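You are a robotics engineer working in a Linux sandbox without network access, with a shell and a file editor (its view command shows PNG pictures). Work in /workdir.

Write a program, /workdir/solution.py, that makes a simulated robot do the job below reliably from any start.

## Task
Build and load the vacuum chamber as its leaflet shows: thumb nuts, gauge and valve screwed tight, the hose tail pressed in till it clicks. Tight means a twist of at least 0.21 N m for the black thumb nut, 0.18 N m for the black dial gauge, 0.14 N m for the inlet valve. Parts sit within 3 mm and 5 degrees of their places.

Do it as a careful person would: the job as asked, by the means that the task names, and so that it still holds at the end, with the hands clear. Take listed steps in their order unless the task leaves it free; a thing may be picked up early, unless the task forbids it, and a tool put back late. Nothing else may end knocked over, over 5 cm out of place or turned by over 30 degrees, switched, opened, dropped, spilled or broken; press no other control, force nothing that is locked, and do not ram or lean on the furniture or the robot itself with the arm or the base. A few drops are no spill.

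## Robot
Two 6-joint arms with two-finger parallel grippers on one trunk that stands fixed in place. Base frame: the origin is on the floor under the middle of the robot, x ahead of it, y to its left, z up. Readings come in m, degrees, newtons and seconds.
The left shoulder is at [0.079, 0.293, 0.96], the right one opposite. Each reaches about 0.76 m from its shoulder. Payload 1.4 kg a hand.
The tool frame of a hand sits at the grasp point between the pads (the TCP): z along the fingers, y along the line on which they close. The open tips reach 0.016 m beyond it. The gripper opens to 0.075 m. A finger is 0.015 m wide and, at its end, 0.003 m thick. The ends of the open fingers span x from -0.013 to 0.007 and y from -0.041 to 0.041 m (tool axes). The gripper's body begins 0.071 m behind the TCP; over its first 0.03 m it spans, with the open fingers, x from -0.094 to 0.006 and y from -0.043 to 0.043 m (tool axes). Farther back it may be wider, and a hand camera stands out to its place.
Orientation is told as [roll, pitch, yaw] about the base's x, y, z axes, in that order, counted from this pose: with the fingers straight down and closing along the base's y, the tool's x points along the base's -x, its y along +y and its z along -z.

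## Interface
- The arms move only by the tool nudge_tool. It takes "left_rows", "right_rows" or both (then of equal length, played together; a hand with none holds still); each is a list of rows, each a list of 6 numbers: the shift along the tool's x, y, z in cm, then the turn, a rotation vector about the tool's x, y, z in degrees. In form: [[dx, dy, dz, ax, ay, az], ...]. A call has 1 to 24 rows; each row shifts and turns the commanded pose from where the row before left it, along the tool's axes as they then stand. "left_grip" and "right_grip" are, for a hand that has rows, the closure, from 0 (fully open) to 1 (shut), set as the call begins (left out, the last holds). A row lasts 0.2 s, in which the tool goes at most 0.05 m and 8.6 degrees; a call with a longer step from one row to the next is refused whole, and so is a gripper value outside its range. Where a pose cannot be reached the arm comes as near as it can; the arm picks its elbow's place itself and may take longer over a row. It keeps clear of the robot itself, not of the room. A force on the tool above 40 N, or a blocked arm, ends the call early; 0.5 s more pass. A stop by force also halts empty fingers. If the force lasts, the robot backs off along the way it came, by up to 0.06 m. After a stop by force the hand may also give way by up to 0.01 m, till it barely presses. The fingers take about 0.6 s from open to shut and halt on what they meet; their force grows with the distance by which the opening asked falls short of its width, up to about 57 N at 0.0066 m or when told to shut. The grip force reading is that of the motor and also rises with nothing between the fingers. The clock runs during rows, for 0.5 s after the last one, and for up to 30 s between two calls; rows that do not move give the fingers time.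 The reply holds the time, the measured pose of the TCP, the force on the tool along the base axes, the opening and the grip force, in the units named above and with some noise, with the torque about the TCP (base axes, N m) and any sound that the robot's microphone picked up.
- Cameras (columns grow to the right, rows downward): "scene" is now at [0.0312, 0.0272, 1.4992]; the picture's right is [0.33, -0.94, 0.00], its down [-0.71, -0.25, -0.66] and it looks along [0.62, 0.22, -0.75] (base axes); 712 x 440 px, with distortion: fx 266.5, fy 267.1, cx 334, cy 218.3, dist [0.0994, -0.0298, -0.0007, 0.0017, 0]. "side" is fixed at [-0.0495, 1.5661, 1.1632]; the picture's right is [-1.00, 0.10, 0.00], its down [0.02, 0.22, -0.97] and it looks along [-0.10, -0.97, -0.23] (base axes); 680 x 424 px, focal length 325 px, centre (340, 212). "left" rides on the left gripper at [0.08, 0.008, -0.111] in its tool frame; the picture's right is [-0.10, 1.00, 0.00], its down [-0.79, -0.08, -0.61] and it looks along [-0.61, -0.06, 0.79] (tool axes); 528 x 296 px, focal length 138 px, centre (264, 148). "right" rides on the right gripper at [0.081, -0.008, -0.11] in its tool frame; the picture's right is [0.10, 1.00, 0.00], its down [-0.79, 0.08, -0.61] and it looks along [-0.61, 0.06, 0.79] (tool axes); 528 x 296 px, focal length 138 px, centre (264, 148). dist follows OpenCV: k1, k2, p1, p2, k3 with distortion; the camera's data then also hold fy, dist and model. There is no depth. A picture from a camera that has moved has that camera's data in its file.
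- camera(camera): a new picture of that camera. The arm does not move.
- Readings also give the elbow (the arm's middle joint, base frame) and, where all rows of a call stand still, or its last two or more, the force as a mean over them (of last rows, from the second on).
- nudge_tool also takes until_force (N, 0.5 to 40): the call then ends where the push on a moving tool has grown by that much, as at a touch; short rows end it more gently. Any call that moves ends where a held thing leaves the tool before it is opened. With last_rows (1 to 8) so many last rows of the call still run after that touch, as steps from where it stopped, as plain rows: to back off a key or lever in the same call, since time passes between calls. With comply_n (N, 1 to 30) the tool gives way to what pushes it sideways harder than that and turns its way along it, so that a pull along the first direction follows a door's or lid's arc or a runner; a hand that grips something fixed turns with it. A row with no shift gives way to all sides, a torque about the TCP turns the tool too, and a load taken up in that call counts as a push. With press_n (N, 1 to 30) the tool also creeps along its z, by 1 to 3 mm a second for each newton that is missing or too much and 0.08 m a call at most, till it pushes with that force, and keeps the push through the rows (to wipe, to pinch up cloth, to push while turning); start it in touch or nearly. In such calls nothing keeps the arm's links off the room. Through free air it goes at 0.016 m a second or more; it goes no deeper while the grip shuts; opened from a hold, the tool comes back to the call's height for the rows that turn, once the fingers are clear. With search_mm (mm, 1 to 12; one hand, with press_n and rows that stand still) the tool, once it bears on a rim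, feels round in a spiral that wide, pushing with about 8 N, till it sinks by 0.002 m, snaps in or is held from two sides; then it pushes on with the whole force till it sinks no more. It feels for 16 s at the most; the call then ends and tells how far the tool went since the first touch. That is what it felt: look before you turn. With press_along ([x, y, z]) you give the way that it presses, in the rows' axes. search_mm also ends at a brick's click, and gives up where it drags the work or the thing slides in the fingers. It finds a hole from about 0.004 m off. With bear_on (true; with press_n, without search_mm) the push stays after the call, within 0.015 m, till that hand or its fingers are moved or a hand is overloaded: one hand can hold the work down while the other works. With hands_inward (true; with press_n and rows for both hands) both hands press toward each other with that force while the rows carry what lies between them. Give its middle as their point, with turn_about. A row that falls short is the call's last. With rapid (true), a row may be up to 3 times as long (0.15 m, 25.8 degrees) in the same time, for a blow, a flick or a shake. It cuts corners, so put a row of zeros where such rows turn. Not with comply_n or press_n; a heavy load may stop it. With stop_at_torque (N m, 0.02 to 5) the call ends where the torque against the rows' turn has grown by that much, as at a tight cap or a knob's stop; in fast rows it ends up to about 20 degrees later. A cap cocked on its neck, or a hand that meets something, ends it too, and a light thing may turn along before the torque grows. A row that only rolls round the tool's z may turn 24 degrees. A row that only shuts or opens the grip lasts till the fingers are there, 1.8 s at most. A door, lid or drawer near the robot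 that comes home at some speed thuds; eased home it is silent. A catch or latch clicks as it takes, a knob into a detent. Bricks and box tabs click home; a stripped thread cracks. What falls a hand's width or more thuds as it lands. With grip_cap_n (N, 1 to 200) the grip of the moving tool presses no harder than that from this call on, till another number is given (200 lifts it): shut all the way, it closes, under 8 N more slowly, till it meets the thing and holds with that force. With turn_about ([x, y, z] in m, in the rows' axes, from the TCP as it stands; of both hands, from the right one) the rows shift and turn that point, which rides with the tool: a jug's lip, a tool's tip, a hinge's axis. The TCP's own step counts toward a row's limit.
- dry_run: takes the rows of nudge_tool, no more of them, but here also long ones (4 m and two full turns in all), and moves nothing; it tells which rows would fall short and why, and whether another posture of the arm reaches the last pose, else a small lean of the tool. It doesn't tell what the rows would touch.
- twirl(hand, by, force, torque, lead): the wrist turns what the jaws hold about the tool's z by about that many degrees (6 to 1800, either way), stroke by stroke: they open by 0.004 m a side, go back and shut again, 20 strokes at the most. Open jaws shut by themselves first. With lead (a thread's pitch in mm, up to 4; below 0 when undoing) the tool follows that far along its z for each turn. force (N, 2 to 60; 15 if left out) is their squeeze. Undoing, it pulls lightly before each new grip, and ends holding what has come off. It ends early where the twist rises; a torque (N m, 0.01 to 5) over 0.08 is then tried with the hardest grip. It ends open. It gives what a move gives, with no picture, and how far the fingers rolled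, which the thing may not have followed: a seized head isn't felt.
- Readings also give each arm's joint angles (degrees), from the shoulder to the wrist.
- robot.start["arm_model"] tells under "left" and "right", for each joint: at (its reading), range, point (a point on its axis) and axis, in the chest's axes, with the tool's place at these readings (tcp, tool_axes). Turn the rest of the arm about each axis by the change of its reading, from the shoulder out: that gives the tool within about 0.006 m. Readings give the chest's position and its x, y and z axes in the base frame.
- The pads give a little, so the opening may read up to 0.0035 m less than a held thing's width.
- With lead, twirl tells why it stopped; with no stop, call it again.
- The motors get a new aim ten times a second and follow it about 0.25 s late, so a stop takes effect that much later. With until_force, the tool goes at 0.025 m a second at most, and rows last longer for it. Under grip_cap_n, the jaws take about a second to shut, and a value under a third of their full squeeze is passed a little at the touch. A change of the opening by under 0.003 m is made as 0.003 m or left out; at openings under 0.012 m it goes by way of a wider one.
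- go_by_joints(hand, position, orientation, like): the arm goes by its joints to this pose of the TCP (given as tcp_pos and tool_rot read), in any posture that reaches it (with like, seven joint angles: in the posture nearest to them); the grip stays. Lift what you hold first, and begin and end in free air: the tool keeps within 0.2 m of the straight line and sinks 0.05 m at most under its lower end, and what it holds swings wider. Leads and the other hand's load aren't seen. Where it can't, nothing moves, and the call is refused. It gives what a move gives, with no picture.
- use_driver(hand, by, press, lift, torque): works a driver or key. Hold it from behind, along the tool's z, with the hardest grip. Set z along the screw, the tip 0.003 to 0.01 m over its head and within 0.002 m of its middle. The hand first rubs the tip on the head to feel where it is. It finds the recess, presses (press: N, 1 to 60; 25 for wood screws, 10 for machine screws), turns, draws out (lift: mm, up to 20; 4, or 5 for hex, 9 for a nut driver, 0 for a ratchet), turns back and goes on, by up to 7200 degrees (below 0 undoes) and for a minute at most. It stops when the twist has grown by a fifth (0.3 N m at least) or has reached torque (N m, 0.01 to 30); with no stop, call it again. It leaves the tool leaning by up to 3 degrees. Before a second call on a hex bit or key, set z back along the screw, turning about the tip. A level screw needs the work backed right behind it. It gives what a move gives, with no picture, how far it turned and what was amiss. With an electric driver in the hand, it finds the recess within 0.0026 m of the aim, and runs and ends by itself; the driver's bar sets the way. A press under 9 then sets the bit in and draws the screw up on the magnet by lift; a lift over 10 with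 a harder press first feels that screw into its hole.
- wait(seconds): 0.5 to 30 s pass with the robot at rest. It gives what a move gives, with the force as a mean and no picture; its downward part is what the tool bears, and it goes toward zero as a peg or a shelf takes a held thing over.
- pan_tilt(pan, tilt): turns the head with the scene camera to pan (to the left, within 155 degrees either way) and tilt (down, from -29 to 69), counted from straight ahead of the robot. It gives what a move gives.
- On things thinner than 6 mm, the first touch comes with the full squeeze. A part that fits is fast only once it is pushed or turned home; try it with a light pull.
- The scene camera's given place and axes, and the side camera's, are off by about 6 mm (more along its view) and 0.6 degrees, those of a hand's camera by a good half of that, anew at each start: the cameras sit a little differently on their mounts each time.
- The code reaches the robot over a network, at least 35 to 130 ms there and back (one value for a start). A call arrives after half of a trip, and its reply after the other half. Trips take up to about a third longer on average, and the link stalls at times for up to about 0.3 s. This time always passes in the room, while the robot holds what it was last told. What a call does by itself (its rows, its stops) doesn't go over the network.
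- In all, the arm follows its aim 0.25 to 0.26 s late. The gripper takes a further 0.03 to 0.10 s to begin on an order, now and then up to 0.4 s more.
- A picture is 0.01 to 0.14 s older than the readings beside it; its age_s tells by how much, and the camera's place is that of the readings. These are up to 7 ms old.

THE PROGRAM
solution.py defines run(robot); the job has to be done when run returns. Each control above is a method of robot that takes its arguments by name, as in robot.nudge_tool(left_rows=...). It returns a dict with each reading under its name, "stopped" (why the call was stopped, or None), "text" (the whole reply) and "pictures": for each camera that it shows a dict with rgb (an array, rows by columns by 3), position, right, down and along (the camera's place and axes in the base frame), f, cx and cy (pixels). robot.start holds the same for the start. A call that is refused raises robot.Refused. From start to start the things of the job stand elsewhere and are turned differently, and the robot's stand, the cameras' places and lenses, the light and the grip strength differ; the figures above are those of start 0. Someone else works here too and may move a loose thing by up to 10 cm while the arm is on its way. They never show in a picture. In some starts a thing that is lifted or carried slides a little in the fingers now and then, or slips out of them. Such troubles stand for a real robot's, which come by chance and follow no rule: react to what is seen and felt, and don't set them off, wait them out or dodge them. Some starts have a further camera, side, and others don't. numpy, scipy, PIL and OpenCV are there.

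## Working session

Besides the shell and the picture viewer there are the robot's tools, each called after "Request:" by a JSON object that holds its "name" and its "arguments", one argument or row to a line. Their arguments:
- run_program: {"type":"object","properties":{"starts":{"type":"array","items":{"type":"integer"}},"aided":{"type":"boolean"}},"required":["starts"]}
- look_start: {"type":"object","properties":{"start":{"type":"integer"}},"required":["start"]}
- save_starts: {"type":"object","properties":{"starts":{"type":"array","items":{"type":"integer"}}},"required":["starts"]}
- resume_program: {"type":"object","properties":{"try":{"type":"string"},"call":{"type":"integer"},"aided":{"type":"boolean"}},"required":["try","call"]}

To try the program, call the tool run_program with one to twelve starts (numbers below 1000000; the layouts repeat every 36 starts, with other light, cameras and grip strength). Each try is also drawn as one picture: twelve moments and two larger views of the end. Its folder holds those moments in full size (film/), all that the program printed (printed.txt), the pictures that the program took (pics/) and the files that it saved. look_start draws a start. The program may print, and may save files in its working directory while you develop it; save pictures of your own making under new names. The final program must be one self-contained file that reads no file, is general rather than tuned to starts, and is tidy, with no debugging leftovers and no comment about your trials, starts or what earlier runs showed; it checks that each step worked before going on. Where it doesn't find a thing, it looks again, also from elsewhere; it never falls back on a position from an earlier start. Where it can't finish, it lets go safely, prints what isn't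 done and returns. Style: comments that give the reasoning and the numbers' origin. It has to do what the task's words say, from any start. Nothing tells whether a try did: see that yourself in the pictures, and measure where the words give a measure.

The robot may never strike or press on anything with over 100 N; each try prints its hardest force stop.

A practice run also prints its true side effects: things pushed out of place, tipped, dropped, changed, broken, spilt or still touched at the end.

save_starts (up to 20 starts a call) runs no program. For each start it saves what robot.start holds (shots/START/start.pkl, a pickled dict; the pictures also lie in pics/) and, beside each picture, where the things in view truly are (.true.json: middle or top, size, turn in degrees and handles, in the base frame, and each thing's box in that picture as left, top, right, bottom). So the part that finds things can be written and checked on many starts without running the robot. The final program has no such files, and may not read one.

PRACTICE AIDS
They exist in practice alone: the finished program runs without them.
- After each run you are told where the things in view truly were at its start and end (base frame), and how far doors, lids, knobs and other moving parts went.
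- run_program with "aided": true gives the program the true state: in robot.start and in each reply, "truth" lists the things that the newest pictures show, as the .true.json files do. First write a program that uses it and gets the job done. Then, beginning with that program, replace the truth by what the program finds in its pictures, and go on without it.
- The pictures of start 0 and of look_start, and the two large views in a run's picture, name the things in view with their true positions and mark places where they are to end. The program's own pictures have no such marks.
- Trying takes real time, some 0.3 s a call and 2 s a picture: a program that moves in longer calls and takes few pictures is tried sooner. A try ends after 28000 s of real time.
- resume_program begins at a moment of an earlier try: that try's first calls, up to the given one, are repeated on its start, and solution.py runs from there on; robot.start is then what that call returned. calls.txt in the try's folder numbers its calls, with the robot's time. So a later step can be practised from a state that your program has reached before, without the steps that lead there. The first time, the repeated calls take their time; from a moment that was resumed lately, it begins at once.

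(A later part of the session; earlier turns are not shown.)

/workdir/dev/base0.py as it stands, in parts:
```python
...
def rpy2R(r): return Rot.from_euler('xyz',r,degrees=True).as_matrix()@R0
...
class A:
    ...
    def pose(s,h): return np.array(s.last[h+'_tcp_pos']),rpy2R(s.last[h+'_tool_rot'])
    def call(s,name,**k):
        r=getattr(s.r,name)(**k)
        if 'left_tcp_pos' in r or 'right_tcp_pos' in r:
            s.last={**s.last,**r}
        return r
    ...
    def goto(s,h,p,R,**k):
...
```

Request:
{"name": "run_program", "arguments": {
  "starts": [1]
}}

```text
start 1: the program ran to its end; ended at 46 s after 45 calls; force stops 0; side effects: none; picture: runs/003_start1/film.png
truly, at the start (base frame, m): chamber base middle [0.426, 0.148, 0.82], turned -89.0 degrees; flat black gasket middle [0.334, 0.484, 0.754], turned -85.0 degrees; red rim gasket middle [0.6, 0.456, 0.745], turned 88.0 degrees; clear chamber tube middle [0.5, 0.309, 0.795], turned -91.0 degrees; white blank cradle middle [0.575, 0.138, 0.75], turned 177.0 degrees; steel sinker weight middle [0.275, 0.343, 0.752], turned 21.0 degrees; chamber lid middle [0.511, -0.138, 0.76], turned -91.0 degrees; maple pen blank middle [0.374, -0.221, 0.785], turned -95.0 degrees; maple pen blank middle [0.37, -0.266, 0.785], turned -95.0 degrees; maple pen blank middle [0.366, -0.311, 0.785], turned -95.0 degrees; wide steel washer middle [0.322, -0.066, 0.767], turned -95.0 degrees; wide steel washer middle [0.317, -0.122, 0.767], turned -95.0 degrees; wide steel washer middle [0.312, -0.178, 0.767], turned -95.0 degrees; blue sealing ring middle [0.307, -0.233, 0.767], turned -95.0 degrees; blue sealing ring middle [0.302, -0.289, 0.767], turned -95.0 degrees; black thumb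 nut middle [0.551, -0.003, 0.747], turned -97.0 degrees
truly, at the end (base frame, m): chamber base middle [0.426, 0.148, 0.82], turned -89.0 degrees; flat black gasket middle [0.334, 0.484, 0.754], turned -85.0 degrees; red rim gasket middle [0.6, 0.456, 0.745], turned 88.0 degrees; clear chamber tube middle [0.5, 0.309, 0.795], turned -91.0 degrees; white blank cradle middle [0.575, 0.138, 0.75], turned 177.0 degrees; steel sinker weight middle [0.275, 0.343, 0.752], turned 21.0 degrees; chamber lid middle [0.511, -0.138, 0.76], turned -91.0 degrees; maple pen blank middle [0.374, -0.221, 0.785], turned -95.0 degrees; maple pen blank middle [0.37, -0.266, 0.785], turned -95.0 degrees; maple pen blank middle [0.366, -0.311, 0.785], turned -95.0 degrees; wide steel washer middle [0.322, -0.066, 0.767], turned -95.0 degrees; wide steel washer middle [0.317, -0.122, 0.767], turned -95.0 degrees; wide steel washer middle [0.312, -0.178, 0.767], turned -95.0 degrees; blue sealing ring middle [0.307, -0.233, 0.767], turned -95.0 degrees; blue sealing ring middle [0.302, -0.289, 0.767], turned -95.0 degrees; black thumb nut middle [0.551, -0.003, 0.747], turned -97.0 degrees
```

```bash
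cd /workdir; cat runs/003_start1/log.txt
```

```text
start 0.0 [0.3107, 0.1251, 0.9625] [-0.2, -0.8, -0.8] [-0.1, 0.4, 0.0] [30.9, 14.8, 0.0, 91.6, 72.8, 90.2, 30.1]
move +4.5,+6,+9 1.2 [0.3424, 0.1666, 1.0261] [-0.6, -2.4, 0.0] [-2.5, -0.2, -1.8] [22.4, 16.8, 0.0, 74.3, 86.5, 90.4, 22.4]
 wait 2.2 [0.3408, 0.1672, 1.0265] [-0.4, -2.0, -0.2] [-2.8, 1.4, -1.1] [22.4, 16.8, 0.0, 74.3, 86.9, 90.4, 22.2]
 wait 3.3 [0.3408, 0.1672, 1.0265] [-0.4, -2.0, -0.2] [-2.1, 1.7, -1.2] [22.4, 16.8, 0.0, 74.3, 86.9, 90.4, 22.2]
 zero 4.0 [0.3408, 0.1672, 1.0265] [-0.4, -2.0, -0.2] [-2.7, 0.4, -1.7] [22.4, 16.8, 0.0, 74.3, 86.9, 90.4, 22.2]
move back 5.2 [0.2934, 0.1145, 0.9336] [1.3, 1.8, -2.0] [2.5, -1.0, -0.1] [34.1, 16.4, 0.0, 96.7, 69.1, 90.1, 32.0]
 zero 5.9 [0.2981, 0.1105, 0.9323] [0.5, 0.6, -1.3] [3.2, -1.5, -0.4] [34.1, 16.4, 0.0, 96.7, 67.6, 90.1, 32.8]
 zero 6.7 [0.2981, 0.1105, 0.9323] [0.5, 0.6, -1.3] [1.5, -0.6, 0.9] [34.1, 16.4, 0.0, 96.7, 67.6, 90.1, 32.8]
move +4.5,+6,+9 & 3 zero 8.4 [0.342, 0.1671, 1.0266] [-0.5, -2.2, -0.3] [-2.7, 0.4, -2.0] [22.4, 16.9, 0.0, 74.1, 86.8, 90.4, 22.1]
 wait 11.0 [0.3419, 0.1672, 1.0266] [-0.5, -2.1, -0.3] [-2.4, 0.9, -2.2] [22.4, 16.9, 0.0, 74.1, 86.8, 90.4, 22.1]
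 x1 11.9 [0.3419, 0.1671, 1.0266] [-0.5, -2.1, -0.3] [-2.1, 1.1, -1.7] [22.4, 16.9, 0.0, 74.1, 86.8, 90.4, 22.1]
 x1 12.9 [0.3418, 0.1669, 1.0266] [-0.5, -2.2, -0.3] [-0.5, 0.8, -0.5] [22.4, 16.9, 0.0, 74.1, 86.8, 90.4, 22.1]
 x1 13.8 [0.3417, 0.1666, 1.0267] [-0.5, -2.2, -0.4] [-0.5, 0.8, 0.0] [22.5, 16.9, 0.0, 74.1, 86.8, 90.4, 22.1]
 x1 14.8 [0.3417, 0.1666, 1.0267] [-0.5, -2.2, -0.4] [-0.2, -0.2, 0.2] [22.5, 16.9, 0.0, 74.2, 86.8, 90.4, 22.1]
 x1 15.8 [0.3417, 0.1664, 1.0264] [-0.5, -2.2, -0.4] [0.5, -0.3, 0.5] [22.5, 16.8, 0.0, 74.2, 86.8, 90.4, 22.1]
 x1 16.7 [0.3414, 0.166, 1.0265] [-0.5, -2.2, -0.5] [0.9, 0.0, -0.1] [22.6, 16.8, 0.0, 74.2, 86.8, 90.4, 22.1]
 x-1 17.7 [0.3416, 0.1665, 1.0265] [-0.5, -2.2, -0.4] [1.1, -0.4, 0.0] [22.5, 16.8, 0.0, 74.2, 86.8, 90.4, 22.1]
 x-1 18.6 [0.3415, 0.1666, 1.0265] [-0.5, -2.1, -0.4] [-0.1, 0.4, -0.2] [22.5, 16.9, 0.0, 74.1, 86.8, 90.4, 22.1]
 x-1 19.6 [0.3414, 0.1673, 1.0267] [-0.5, -2.1, -0.4] [-0.7, 0.2, -0.3] [22.4, 16.9, 0.0, 74.1, 86.9, 90.4, 22.1]
 x-1 20.5 [0.341, 0.1674, 1.0267] [-0.4, -2.0, -0.4] [-1.8, -0.1, -1.0] [22.4, 16.9, 0.0, 74.1, 87.0, 90.4, 22.1]
 x-1 21.5 [0.341, 0.1677, 1.0267] [-0.4, -1.9, -0.3] [-1.4, 0.9, -0.2] [22.4, 16.9, 0.0, 74.1, 87.0, 90.4, 22.1]
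 x-1 22.4 [0.3411, 0.1676, 1.0266] [-0.4, -2.0, -0.3] [-3.3, 1.2, -1.1] [22.4, 16.9, 0.0, 74.1, 87.0, 90.4, 22.1]
 y1 23.4 [0.3412, 0.1677, 1.0266] [-0.4, -2.0, -0.3] [-1.3, -0.2, -1.2] [22.4, 16.9, 0.0, 74.1, 87.0, 90.4, 22.1]
 y1 24.4 [0.3411, 0.1677, 1.0265] [-0.4, -2.0, -0.4] [-2.1, 0.3, -1.8] [22.4, 16.9, 0.0, 74.1, 87.0, 90.4, 22.0]
 y1 25.3 [0.3411, 0.1682, 1.0266] [-0.4, -1.9, -0.5] [-2.0, -0.3, -2.0] [22.3, 16.9, 0.0, 74.1, 87.0, 90.4, 21.8]
 y1 26.3 [0.3413, 0.1684, 1.0266] [-0.4, -2.0, -0.5] [-0.9, 0.3, -0.5] [22.2, 16.9, 0.0, 74.1, 87.0, 90.4, 21.7]
 y1 27.2 [0.342, 0.17, 1.0267] [-0.4, -2.0, -0.5] [-1.4, 0.4, -0.8] [22.0, 16.9, 0.0, 74.1, 87.0, 90.4, 21.5]
 y1 28.2 [0.3424, 0.1711, 1.0266] [-0.4, -2.0, -0.4] [-1.6, -0.3, 0.0] [21.8, 16.9, 0.0, 74.1, 87.0, 90.4, 21.3]
 y-1 29.1 [0.3424, 0.171, 1.0266] [-0.4, -2.0, -0.5] [-1.4, -0.4, -0.8] [21.8, 16.9, 0.0, 74.1, 87.0, 90.4, 21.3]
 y-1 30.1 [0.3423, 0.1708, 1.0266] [-0.4, -2.0, -0.5] [-1.5, 1.0, -1.0] [21.8, 16.9, 0.0, 74.1, 87.0, 90.4, 21.3]
 y-1 31.1 [0.3422, 0.1705, 1.0268] [-0.4, -2.0, -0.6] [-1.9, 0.5, -0.6] [21.9, 16.9, 0.0, 74.1, 87.0, 90.4, 21.3]
 y-1 32.0 [0.3422, 0.1705, 1.0268] [-0.4, -2.0, -0.6] [-1.3, 0.3, -0.9] [21.9, 16.9, 0.0, 74.1, 87.0, 90.4, 21.3]
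 y-1 33.0 [0.3417, 0.1698, 1.0266] [-0.4, -1.9, -0.7] [-1.8, 0.6, -1.7] [22.0, 16.9, 0.0, 74.1, 87.0, 90.4, 21.4]
 y-1 33.9 [0.3416, 0.1695, 1.0266] [-0.4, -1.9, -0.7] [-2.5, 1.2, -1.2] [22.1, 16.9, 0.0, 74.1, 87.0, 90.4, 21.4]
 z1 34.9 [0.3418, 0.1696, 1.0265] [-0.4, -2.0, -0.7] [-1.5, 1.2, -1.6] [22.1, 16.9, 0.0, 74.1, 87.0, 90.4, 21.4]
 z1 35.8 [0.342, 0.1695, 1.0265] [-0.4, -2.0, -0.7] [-1.3, 0.4, -0.4] [22.1, 16.9, 0.0, 74.1, 86.9, 90.4, 21.4]
 z1 36.8 [0.3421, 0.1694, 1.0264] [-0.4, -2.0, -0.7] [-0.9, 1.2, -1.1] [22.1, 16.9, 0.0, 74.1, 86.9, 90.4, 21.4]
 z1 37.8 [0.3421, 0.1693, 1.0266] [-0.4, -2.1, -0.7] [0.5, 0.2, 0.8] [22.1, 16.9, 0.0, 74.2, 86.8, 90.4, 21.4]
 z1 38.7 [0.3421, 0.1692, 1.0265] [-0.4, -2.1, -0.7] [-0.3, 0.8, 1.1] [22.1, 16.9, 0.0, 74.2, 86.8, 90.4, 21.4]
 z1 39.7 [0.3421, 0.1692, 1.0265] [-0.4, -2.1, -0.7] [0.1, -0.4, 0.7] [22.1, 16.9, 0.0, 74.2, 86.8, 90.4, 21.4]
 z-1 40.6 [0.3421, 0.1692, 1.0265] [-0.4, -2.1, -0.7] [-0.2, 0.8, 1.1] [22.1, 16.9, 0.0, 74.2, 86.8, 90.4, 21.4]
 z-1 41.6 [0.3421, 0.1694, 1.0266] [-0.4, -2.1, -0.7] [-1.4, 0.0, -0.4] [22.1, 16.9, 0.0, 74.2, 86.9, 90.4, 21.4]
 z-1 42.8 [0.342, 0.1695, 1.0266] [-0.4, -2.0, -0.7] [-1.8, 1.2, -1.0] [22.1, 16.9, 0.0, 74.1, 86.9, 90.4, 21.4]
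 z-1 43.7 [0.3419, 0.1696, 1.0266] [-0.4, -2.0, -0.7] [-2.4, 0.8, -0.7] [22.1, 16.9, 0.0, 74.1, 86.9, 90.4, 21.4]
 z-1 44.7 [0.3417, 0.1697, 1.0267] [-0.4, -2.0, -0.7] [-2.5, -0.1, -1.2] [22.1, 16.9, 0.0, 74.1, 87.0, 90.4, 21.4]
 z-1 45.6 [0.3414, 0.1697, 1.0266] [-0.4, -1.9, -0.7] [-1.7, 1.7, -2.3] [22.1, 16.9, 0.0, 74.1, 87.1, 90.4, 21.4]
```

```bash
cd /workdir; cat >> dev/base0.py <<'EOF'
def campose(p,R,h='left'):
    return p+R@np.array([0.08,0.008 if h=='left' else -0.008,-0.111])
EOF
cat dev/base0.py > solution.py; cat >> solution.py <<'EOF'
def run(robot):
    a=A(robot)
    Z=[0,0,0,0,0,0]
    BL=np.array([0.645,0.306,0.74]); BR=np.array([0.725,-0.117,0.74]); u=(BR-BL); W=np.linalg.norm(u); u/=W
    hor=np.array([-u[1],u[0],0]); t=np.radians(32); up=hor*np.sin(t)+np.array([0,0,1])*np.cos(t); n=hor*np.cos(t)-np.array([0,0,1])*np.sin(t)
    yaw=np.degrees(np.arctan2(hor[1],hor[0]))
    a.goto('right',[0.25,-0.35,1.0],rpy2R([0,0,0]))
    a.goto('left',[0.45,0.2,1.05],rpy2R([0,-50,0]))
    for row,hh in enumerate((0.235,0.145,0.06)):
        cols=range(5) if row%2==0 else range(4,-1,-1)
        for c in cols:
            P=BL+u*W*(c+0.5)/5+up*hh
            R=rpy2R([0,-75 if row<2 else -62,yaw])
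            off=R@np.array([0.08,0.008,-0.111])
            d=-off@n+0.016+0.028
            look=R@np.array([-0.2,0,0.98])
            cam=P-look*d/(look@n)
            p=cam-off
            for k in range(2): a.goto('left',p,R,until_force=15) if k else a.goto('left',p,R)
            a.call('camera',camera='left')
    p,R=a.pose('left'); a.goto('left',p+[-0.03,0,0.12],R)
EOF
```

```text
(no output)
```

Request:
{"name": "run_program", "arguments": {
  "starts": [1]
}}

```text
start 1: the program ran to its end; ended at 37 s after 48 calls; force stops 0; side effects: none; picture: runs/004_start1/film.png
truly, at the start (base frame, m): chamber base middle [0.426, 0.148, 0.82], turned -89.0 degrees; flat black gasket middle [0.334, 0.484, 0.754], turned -85.0 degrees; red rim gasket middle [0.6, 0.456, 0.745], turned 88.0 degrees; clear chamber tube middle [0.5, 0.309, 0.795], turned -91.0 degrees; white blank cradle middle [0.575, 0.138, 0.75], turned 177.0 degrees; steel sinker weight middle [0.275, 0.343, 0.752], turned 21.0 degrees; chamber lid middle [0.511, -0.138, 0.76], turned -91.0 degrees; maple pen blank middle [0.374, -0.221, 0.785], turned -95.0 degrees; maple pen blank middle [0.37, -0.266, 0.785], turned -95.0 degrees; maple pen blank middle [0.366, -0.311, 0.785], turned -95.0 degrees; wide steel washer middle [0.322, -0.066, 0.767], turned -95.0 degrees; wide steel washer middle [0.317, -0.122, 0.767], turned -95.0 degrees; wide steel washer middle [0.312, -0.178, 0.767], turned -95.0 degrees; blue sealing ring middle [0.307, -0.233, 0.767], turned -95.0 degrees; blue sealing ring middle [0.302, -0.289, 0.767], turned -95.0 degrees; black thumb nut middle [0.551, -0.003, 0.747], turned -97.0 degrees
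truly, at the end (base frame, m): chamber base middle [0.426, 0.148, 0.82], turned -89.0 degrees; flat black gasket middle [0.334, 0.484, 0.754], turned -85.0 degrees; red rim gasket middle [0.6, 0.456, 0.745], turned 88.0 degrees; clear chamber tube middle [0.497, 0.31, 0.795], turned -93.0 degrees; white blank cradle middle [0.575, 0.138, 0.75], turned 177.0 degrees; steel sinker weight middle [0.275, 0.343, 0.752], turned 21.0 degrees; chamber lid middle [0.511, -0.138, 0.76], turned -91.0 degrees; maple pen blank middle [0.374, -0.221, 0.785], turned -95.0 degrees; maple pen blank middle [0.37, -0.266, 0.785], turned -95.0 degrees; maple pen blank middle [0.366, -0.311, 0.785], turned -95.0 degrees; wide steel washer middle [0.322, -0.066, 0.767], turned -95.0 degrees; wide steel washer middle [0.317, -0.122, 0.767], turned -95.0 degrees; wide steel washer middle [0.312, -0.178, 0.767], turned -95.0 degrees; blue sealing ring middle [0.307, -0.233, 0.767], turned -95.0 degrees; blue sealing ring middle [0.302, -0.289, 0.767], turned -95.0 degrees; black thumb nut middle [0.551, -0.003, 0.747], turned -97.0 degrees
0, 43.2, -4.9, 122.8, 10.0] [7.1, -2.7, -1.1]
left goto [0.7302 0.1825 0.9202] [  0.  -75.   10.7] -> [0.7293 0.1917 0.9239] [-4.3, -75.1, 18.2] None [15.3, 54.3, 0.0, 68.8, -16.3, 118.1, 9.2] [4.0, 0.4, -0.3]
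left goto [0.7302 0.1825 0.9202] [  0.  -75.   10.7] -> [0.7304 0.1836 0.9219] [-1.1, -75.3, 11.5] None [15.3, 54.3, 0.0, 69.6, -17.7, 114.8, 7.2] [3.6, -1.6, -1.3]
left goto [0.7142 0.2671 0.9202] [  0.  -75.   10.7] -> [0.717  0.2689 0.9173] [-0.9, -74.5, 11.9] None [6.6, 48.3, 0.0, 81.6, -23.6, 106.9, 5.1] [4.0, 0.2, -1.4]
left goto [0.7142 0.2671 0.9202] [  0.  -75.   10.7] -> [0.7148 0.267  0.9176] [-0.2, -74.7, 10.4] None [6.6, 47.7, 0.0, 82.8, -24.5, 106.1, 4.6] [3.8, -0.3, -1.0]
left goto [0.6731 0.2594 0.8533] [  0.  -62.   10.7] -> [0.6837 0.2613 0.8714] [0.8, -66.5, 9.2] None [7.3, 46.8, 0.0, 88.4, -20.8, 105.8, 6.7] [3.1, 0.2, -1.1]
left goto [0.6731 0.2594 0.8533] [  0.  -62.   10.7] -> [0.6707 0.2585 0.854 ] [0.1, -61.6, 10.4] None [7.5, 46.9, 0.0, 88.5, -15.7, 105.8, 8.8] [1.5, 0.1, -1.0]
left goto [0.6891 0.1748 0.8533] [  0.  -62.   10.7] -> [0.6823 0.1648 0.8744] [-3.6, -62.8, 11.4] None [16.9, 50.2, 0.0, 77.8, -8.6, 111.4, 13.4] [-5.0, 1.7, 0.1]
left goto [0.6891 0.1748 0.8533] [  0.  -62.   10.7] -> [0.6854 0.172  0.8506] [0.7, -61.3, 10.2] None [16.8, 54.2, 0.0, 74.6, -6.9, 114.1, 13.9] [-3.7, 0.6, 0.4]
left goto [0.7051 0.0902 0.8533] [  0.  -62.   10.7] -> [0.7104 0.0955 0.8564] [-0.9, -62.1, 11.9] None [23.4, 67.3, 0.0, 47.6, 7.7, 119.9, 18.1] [-4.0, 2.3, 0.1]
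left goto [0.7051 0.0902 0.8533] [  0.  -62.   10.7] -> [0.7096 0.0947 0.8569] [-0.4, -62.4, 11.8] None [23.7, 67.3, 0.0, 47.6, 7.7, 120.6, 18.2] [-1.0, 1.8, 1.3]
left goto [0.7211 0.0056 0.8533] [  0.  -62.   10.7] -> [0.7134 0.0471 0.8548] [-1.0, -62.4, 11.1] None [27.5, 83.1, 0.0, 16.1, 24.1, 122.7, 20.1] [-1.2, 0.2, 1.3]
left goto [0.7211 0.0056 0.8533] [  0.  -62.   10.7] -> [0.7104 0.0481 0.8512] [0.4, -61.8, 10.3] None [27.6, 83.4, 0.0, 15.8, 25.2, 123.1, 20.3] [-0.5, -0.2, 0.3]
left goto [ 0.7371 -0.079   0.8533] [  0.  -62.   10.7] -> [0.7102 0.0478 0.8512] [0.4, -61.8, 10.3] None [27.6, 83.4, 0.0, 15.8, 25.2, 123.2, 20.3] [-2.3, 1.3, 1.2]
left goto [ 0.7371 -0.079   0.8533] [  0.  -62.   10.7] -> [0.7102 0.0469 0.8517] [0.4, -61.8, 10.3] None [27.7, 83.4, 0.0, 15.7, 25.3, 123.3, 20.4] [-0.8, 0.5, 0.7]
left goto [0.6802 0.0469 0.9717] [  0.4 -61.8  10.3] -> [0.6839 0.0465 0.9377] [2.3, -60.6, 8.7] None [29.0, 71.0, 0.0, 20.0, 35.5, 124.4, 21.3] [0.1, 0.8, -0.9]
```

```bash
cd /workdir; cat > dev/mont.py <<'EOF'
import sys, glob
from PIL import Image, ImageDraw
def mont(fs,cols,scale=1,crop=None,rot=True,out='/tmp/m.png',label=True):
    ims=[]
    for f in fs:
        im=Image.open(f).convert('RGB') if isinstance(f,str) else Image.fromarray(f)
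        if crop: im=im.crop(crop)
        if rot and (not isinstance(f,str) or 'left' in f or 'right' in f): im=im.rotate(180)
        im=im.resize((int(im.width*scale),int(im.height*scale)),Image.LANCZOS)
        if label and isinstance(f,str): ImageDraw.Draw(im).text((2,2),f.split('/')[-1][:-4],fill=(255,0,255))
        ims.append(im)
    w=max(i.width for i in ims);h=max(i.height for i in ims)
    W=Image.new('RGB',(w*cols,h*((len(ims)+cols-1)//cols)))
    for i,im in enumerate(ims): W.paste(im,((i%cols)*w,(i//cols)*h))
    W.save(out)
EOF
python3 -c "
import sys; sys.path.insert(0,'dev')
from mont import *
fs=sorted(glob.glob('runs/004_start1/pics/*left.png'))[1:]
mont(fs[:6],3,2.4,crop=(164,0,364,150)); mont(fs[6:],3,2.4,crop=(164,0,364,150),out='/tmp/m2.png')"
```

```text
(no output)
```

View /tmp/m.png

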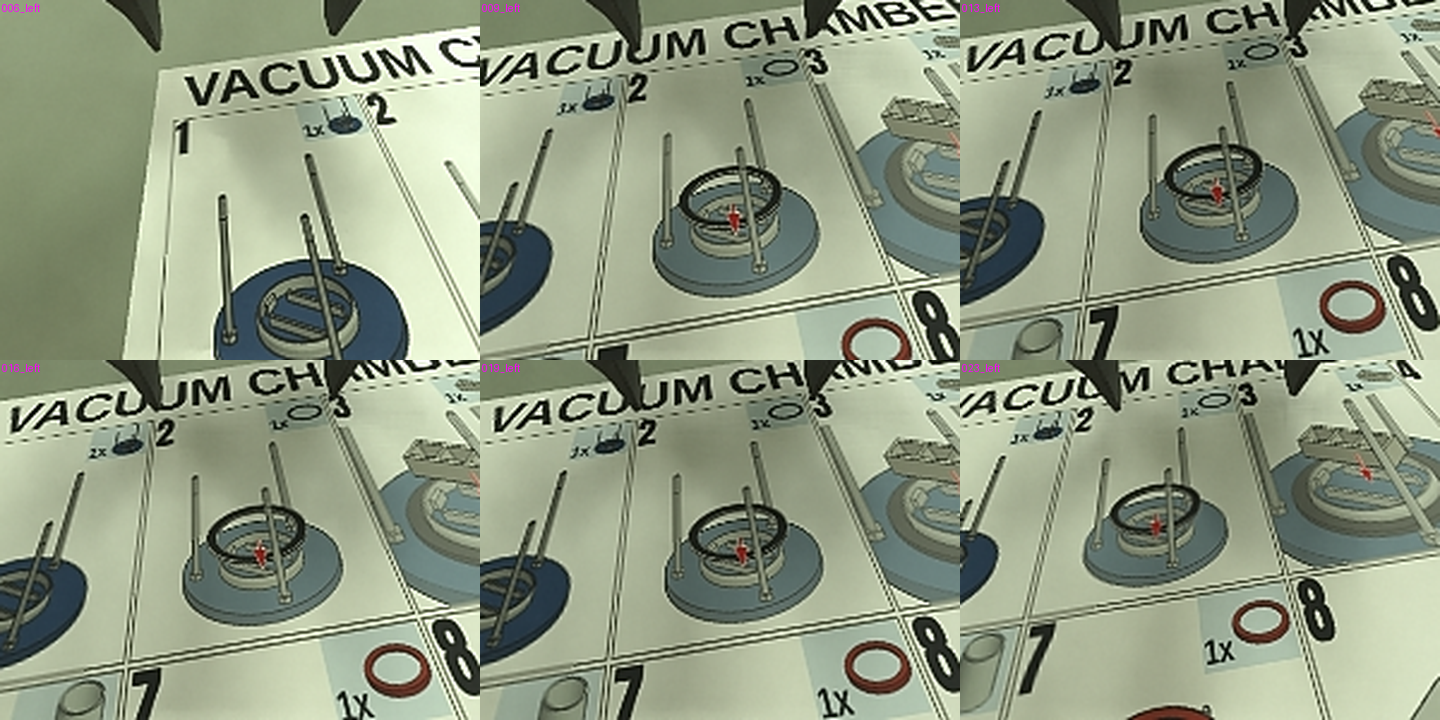

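View /tmp/m2.png

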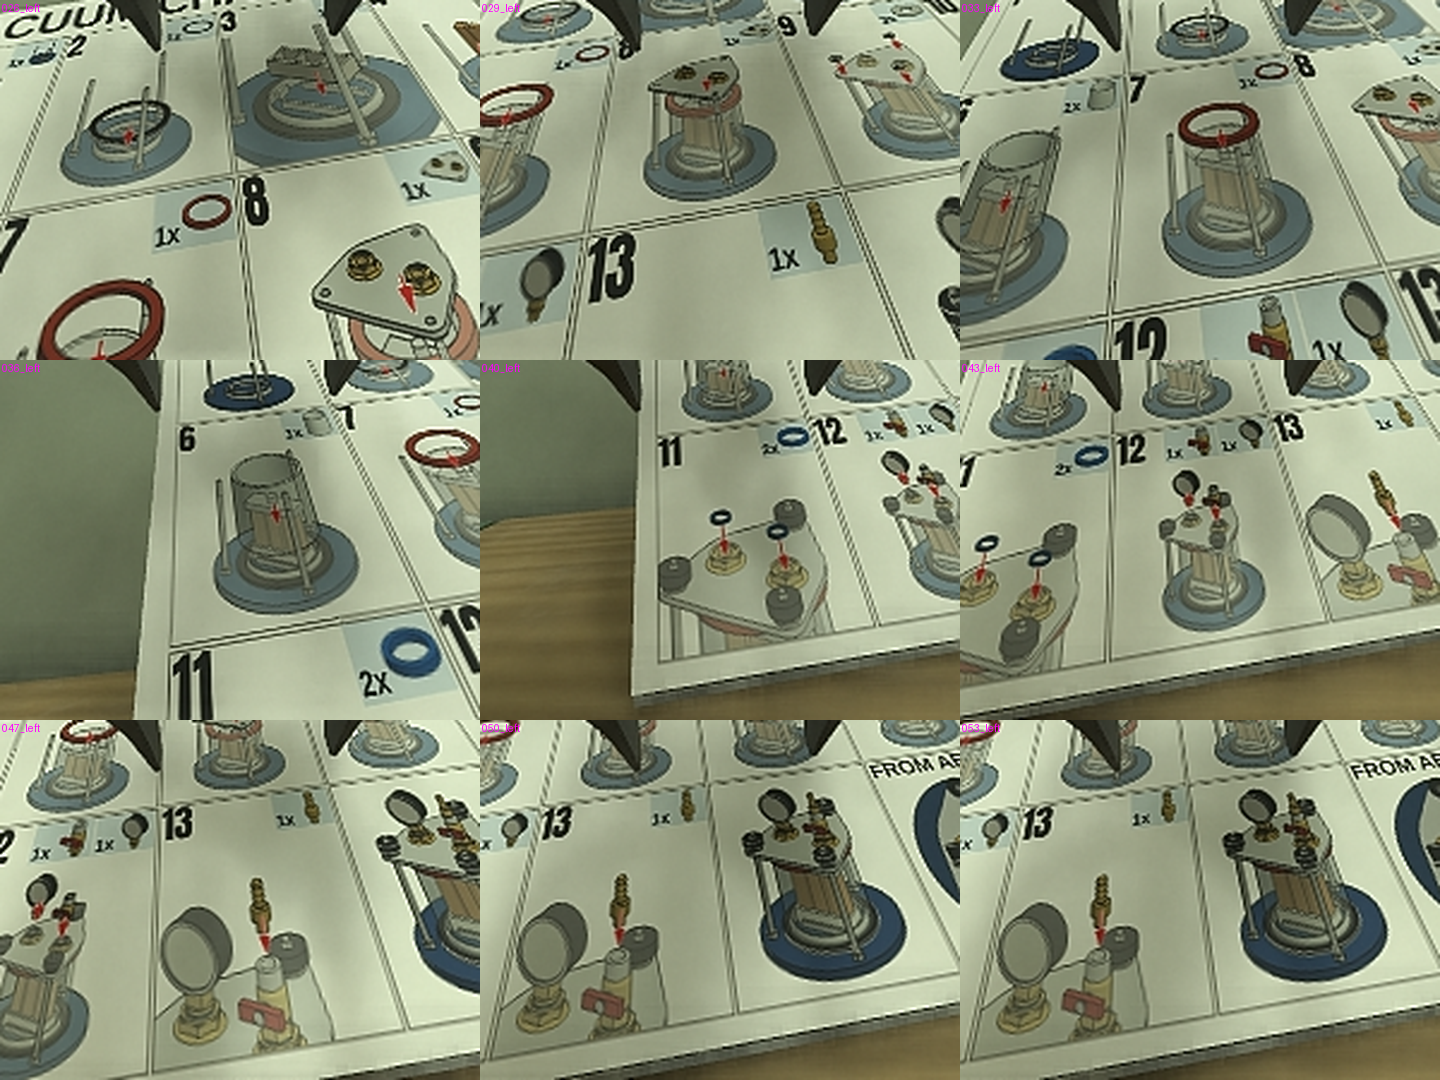

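```bash
cd /workdir; cat dev/base0.py > solution.py; cat >> solution.py <<'EOF'
def run(robot):
    import io,contextlib
    with contextlib.redirect_stdout(io.StringIO()): run2(robot)
def run2(robot):
    a=A(robot)
    Z=[0,0,0,0,0,0]
    BL=np.array([0.645,0.306,0.74]); BR=np.array([0.725,-0.117,0.74]); u=(BR-BL); W=np.linalg.norm(u); u/=W
    hor=np.array([-u[1],u[0],0]); t=np.radians(32); up=hor*np.sin(t)+np.array([0,0,1])*np.cos(t); n=hor*np.cos(t)-np.array([0,0,1])*np.sin(t)
    yaw=np.degrees(np.arctan2(hor[1],hor[0]))
    a.goto('left',[0.25,0.4,1.0],rpy2R([0,0,0]))
    a.goto('right',[0.45,-0.15,1.05],rpy2R([0,-50,0]))
    for row,c in ((0,4),(0,3),(1,3),(1,4),(2,4)):
            hh=(0.235,0.145,0.06)[row]
            P=BL+u*W*(c+0.5)/5+up*hh
            R=rpy2R([0,-80 if row<2 else -66,yaw+10])
            off=R@np.array([0.08,0.008,-0.111])
            d=-off@n+0.016+0.028
            look=R@np.array([-0.2,0,0.98])
            cam=P-look*d/(look@n)
            p=cam-off
            for k in range(2): a.goto('right',p,R,until_force=15) if k else a.goto('right',p,R)
            a.call('camera',camera='right')
    p,R=a.pose('right'); a.goto('right',p+[-0.1,0,0.12],R)
    def shot(h,p,r):
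        for k in range(2): a.goto(h,p,rpy2R(r))
        a.call('camera',camera=h)
    shot('right',[0.53,-0.138,0.92],[0,-20,0])
    shot('right',[0.54,-0.138,0.81],[0,0,0])
    shot('right',[0.45,-0.09,0.90],[0,0,0])
    shot('right',[0.42,-0.12,0.86],[0,0,0])
    shot('right',[0.35,-0.15,0.86],[0,0,0])
    shot('right',[0.335,-0.12,0.80],[0,0,0])
    shot('right',[0.32,-0.25,0.80],[0,0,0])
    shot('right',[0.32,-0.25,0.90],[0,0,0])
    shot('right',[0.40,-0.12,0.88],[0,-50,0])
    shot('right',[0.40,-0.26,0.88],[0,-50,0])
    shot('right',[0.25,-0.35,1.0],[0,0,0])
    shot('left',[0.46,0.148,0.95],[0,0,0])
    shot('left',[0.46,0.148,0.95],[0,-40,0])
    shot('left',[0.52,0.31,0.95],[0,0,0])
    shot('left',[0.52,0.31,0.88],[0,0,0])
    shot('left',[0.61,0.456,0.88],[0,-10,0])
    shot('left',[0.63,0.456,0.79],[0,-10,0])
    shot('left',[0.36,0.484,0.81],[0,0,0])
    shot('left',[0.30,0.343,0.80],[0,0,0])
    shot('left',[0.30,0.343,0.96],[0,0,0])
    shot('left',[0.60,0.138,0.96],[0,-10,0])
    shot('left',[0.62,0.138,0.85],[0,0,0])
EOF
```

```text
(no output)
```

Request:
{"name": "run_program", "arguments": {
  "starts": [1]
}}

```text
start 1: the program ran to its end; ended at 67 s after 84 calls; force stops 1, the hardest at 99 N; side effects: none; picture: runs/005_start1/film.png
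truly, at the start (base frame, m): chamber base middle [0.426, 0.148, 0.82], turned -89.0 degrees; flat black gasket middle [0.334, 0.484, 0.754], turned -85.0 degrees; red rim gasket middle [0.6, 0.456, 0.745], turned 88.0 degrees; clear chamber tube middle [0.5, 0.309, 0.795], turned -91.0 degrees; white blank cradle middle [0.575, 0.138, 0.75], turned 177.0 degrees; steel sinker weight middle [0.275, 0.343, 0.752], turned 21.0 degrees; chamber lid middle [0.511, -0.138, 0.76], turned -91.0 degrees; maple pen blank middle [0.374, -0.221, 0.785], turned -95.0 degrees; maple pen blank middle [0.37, -0.266, 0.785], turned -95.0 degrees; maple pen blank middle [0.366, -0.311, 0.785], turned -95.0 degrees; wide steel washer middle [0.322, -0.066, 0.767], turned -95.0 degrees; wide steel washer middle [0.317, -0.122, 0.767], turned -95.0 degrees; wide steel washer middle [0.312, -0.178, 0.767], turned -95.0 degrees; blue sealing ring middle [0.307, -0.233, 0.767], turned -95.0 degrees; blue sealing ring middle [0.302, -0.289, 0.767], turned -95.0 degrees; black thumb nut middle [0.551, -0.003, 0.747], turned -97.0 degrees
truly, at the end (base frame, m): chamber base middle [0.426, 0.148, 0.82], turned -89.0 degrees; flat black gasket middle [0.252, 0.551, 0.752], turned -154.0 degrees; red rim gasket middle [0.6, 0.456, 0.745], turned 88.0 degrees; clear chamber tube middle [0.342, 0.314, 0.795], turned -66.0 degrees; white blank cradle middle [0.575, 0.138, 0.75], turned 177.0 degrees; steel sinker weight middle [0.248, 0.324, 0.752], turned 5.0 degrees; chamber lid middle [0.511, -0.138, 0.76], turned -91.0 degrees; maple pen blank middle [0.373, -0.303, 0.785], turned -98.0 degrees; maple pen blank middle [0.367, -0.348, 0.785], turned -97.0 degrees; maple pen blank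 middle [0.361, -0.392, 0.785], turned -97.0 degrees; wide steel washer middle [0.328, -0.145, 0.767], turned -98.0 degrees; wide steel washer middle [0.32, -0.201, 0.767], turned -98.0 degrees; wide steel washer middle [0.313, -0.256, 0.767], turned -98.0 degrees; blue sealing ring middle [0.305, -0.311, 0.767], turned -98.0 degrees; blue sealing ring middle [0.298, -0.367, 0.767], turned -98.0 degrees; black thumb nut middle [0.551, -0.003, 0.747], turned -97.0 degrees
```

```bash
cd /workdir; python3 -c "
import sys; sys.path.insert(0,'dev')
from mont import *
fs=sorted(glob.glob('runs/005_start1/pics/*right.png'))[1:]
mont(fs[:5],3,2.4,crop=(164,0,364,150)); mont(fs[6:11]+fs[13:14],2,2.4,crop=(114,0,414,170),out='/tmp/m2.png')"
```

```text
(no output)
```

View /tmp/m.png

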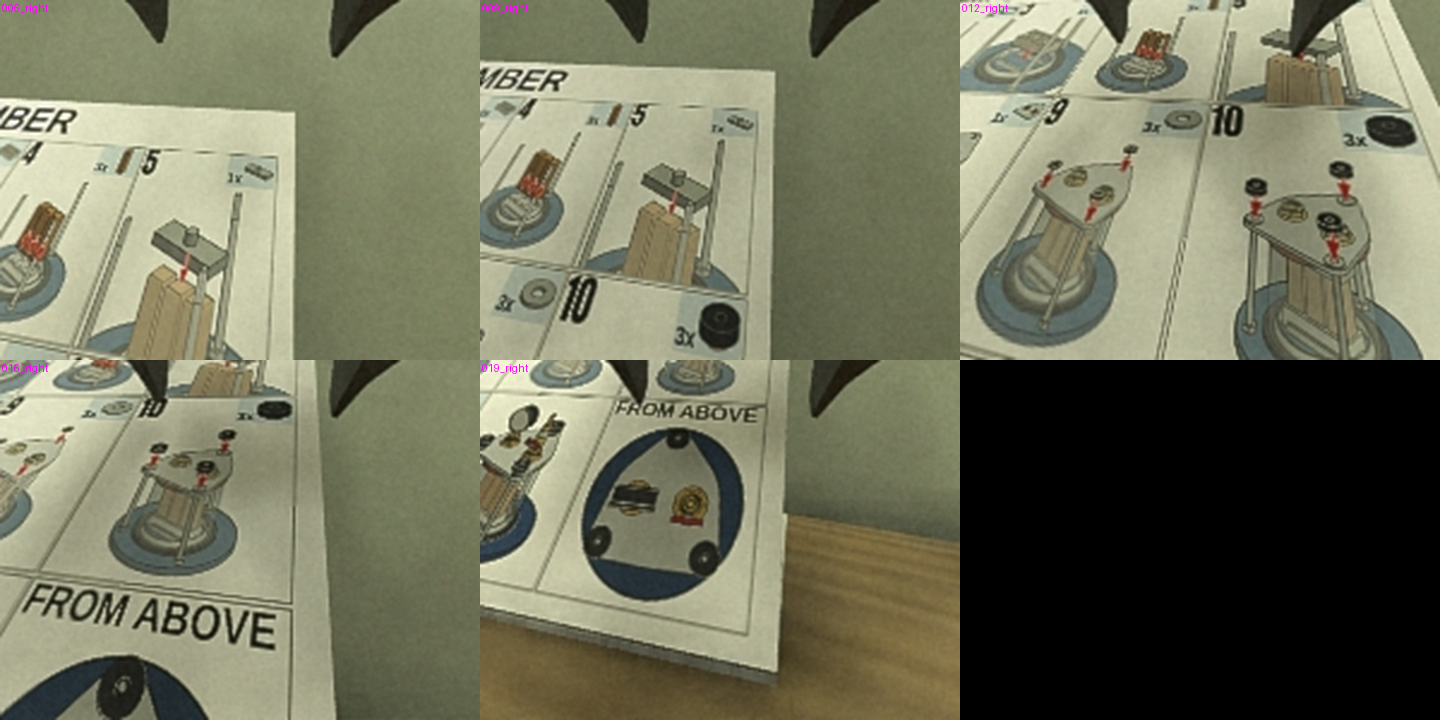

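View /tmp/m2.png

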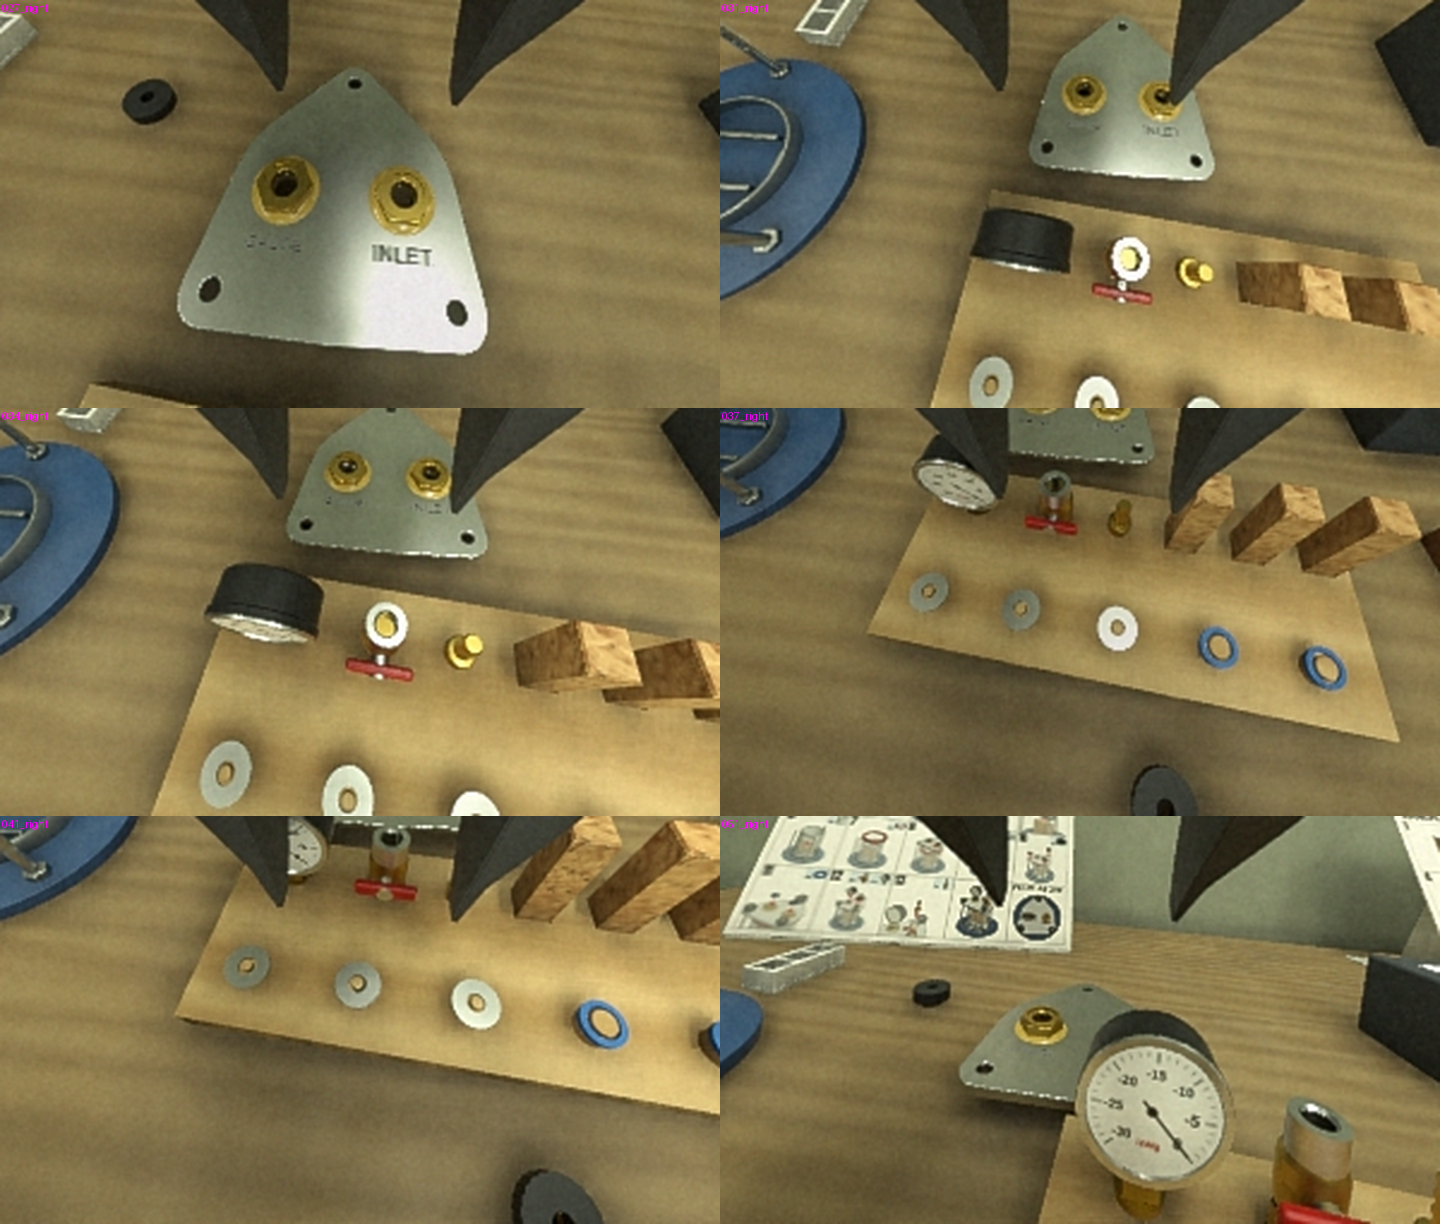

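```bash
cd /workdir; python3 -c "
import sys; sys.path.insert(0,'dev')
from mont import *
fs=sorted(glob.glob('runs/005_start1/pics/*left.png'))[1:]
print(fs)
mont([fs[i] for i in (0,1,2,5,6,7,8,10)],2,2.4,crop=(114,0,414,170),out='/tmp/m2.png')"
```

```text
['runs/005_start1/pics/061_left.png', 'runs/005_start1/pics/065_left.png', 'runs/005_start1/pics/068_left.png', 'runs/005_start1/pics/072_left.png', 'runs/005_start1/pics/075_left.png', 'runs/005_start1/pics/078_left.png', 'runs/005_start1/pics/082_left.png', 'runs/005_start1/pics/085_left.png', 'runs/005_start1/pics/089_left.png', 'runs/005_start1/pics/092_left.png', 'runs/005_start1/pics/096_left.png']
```

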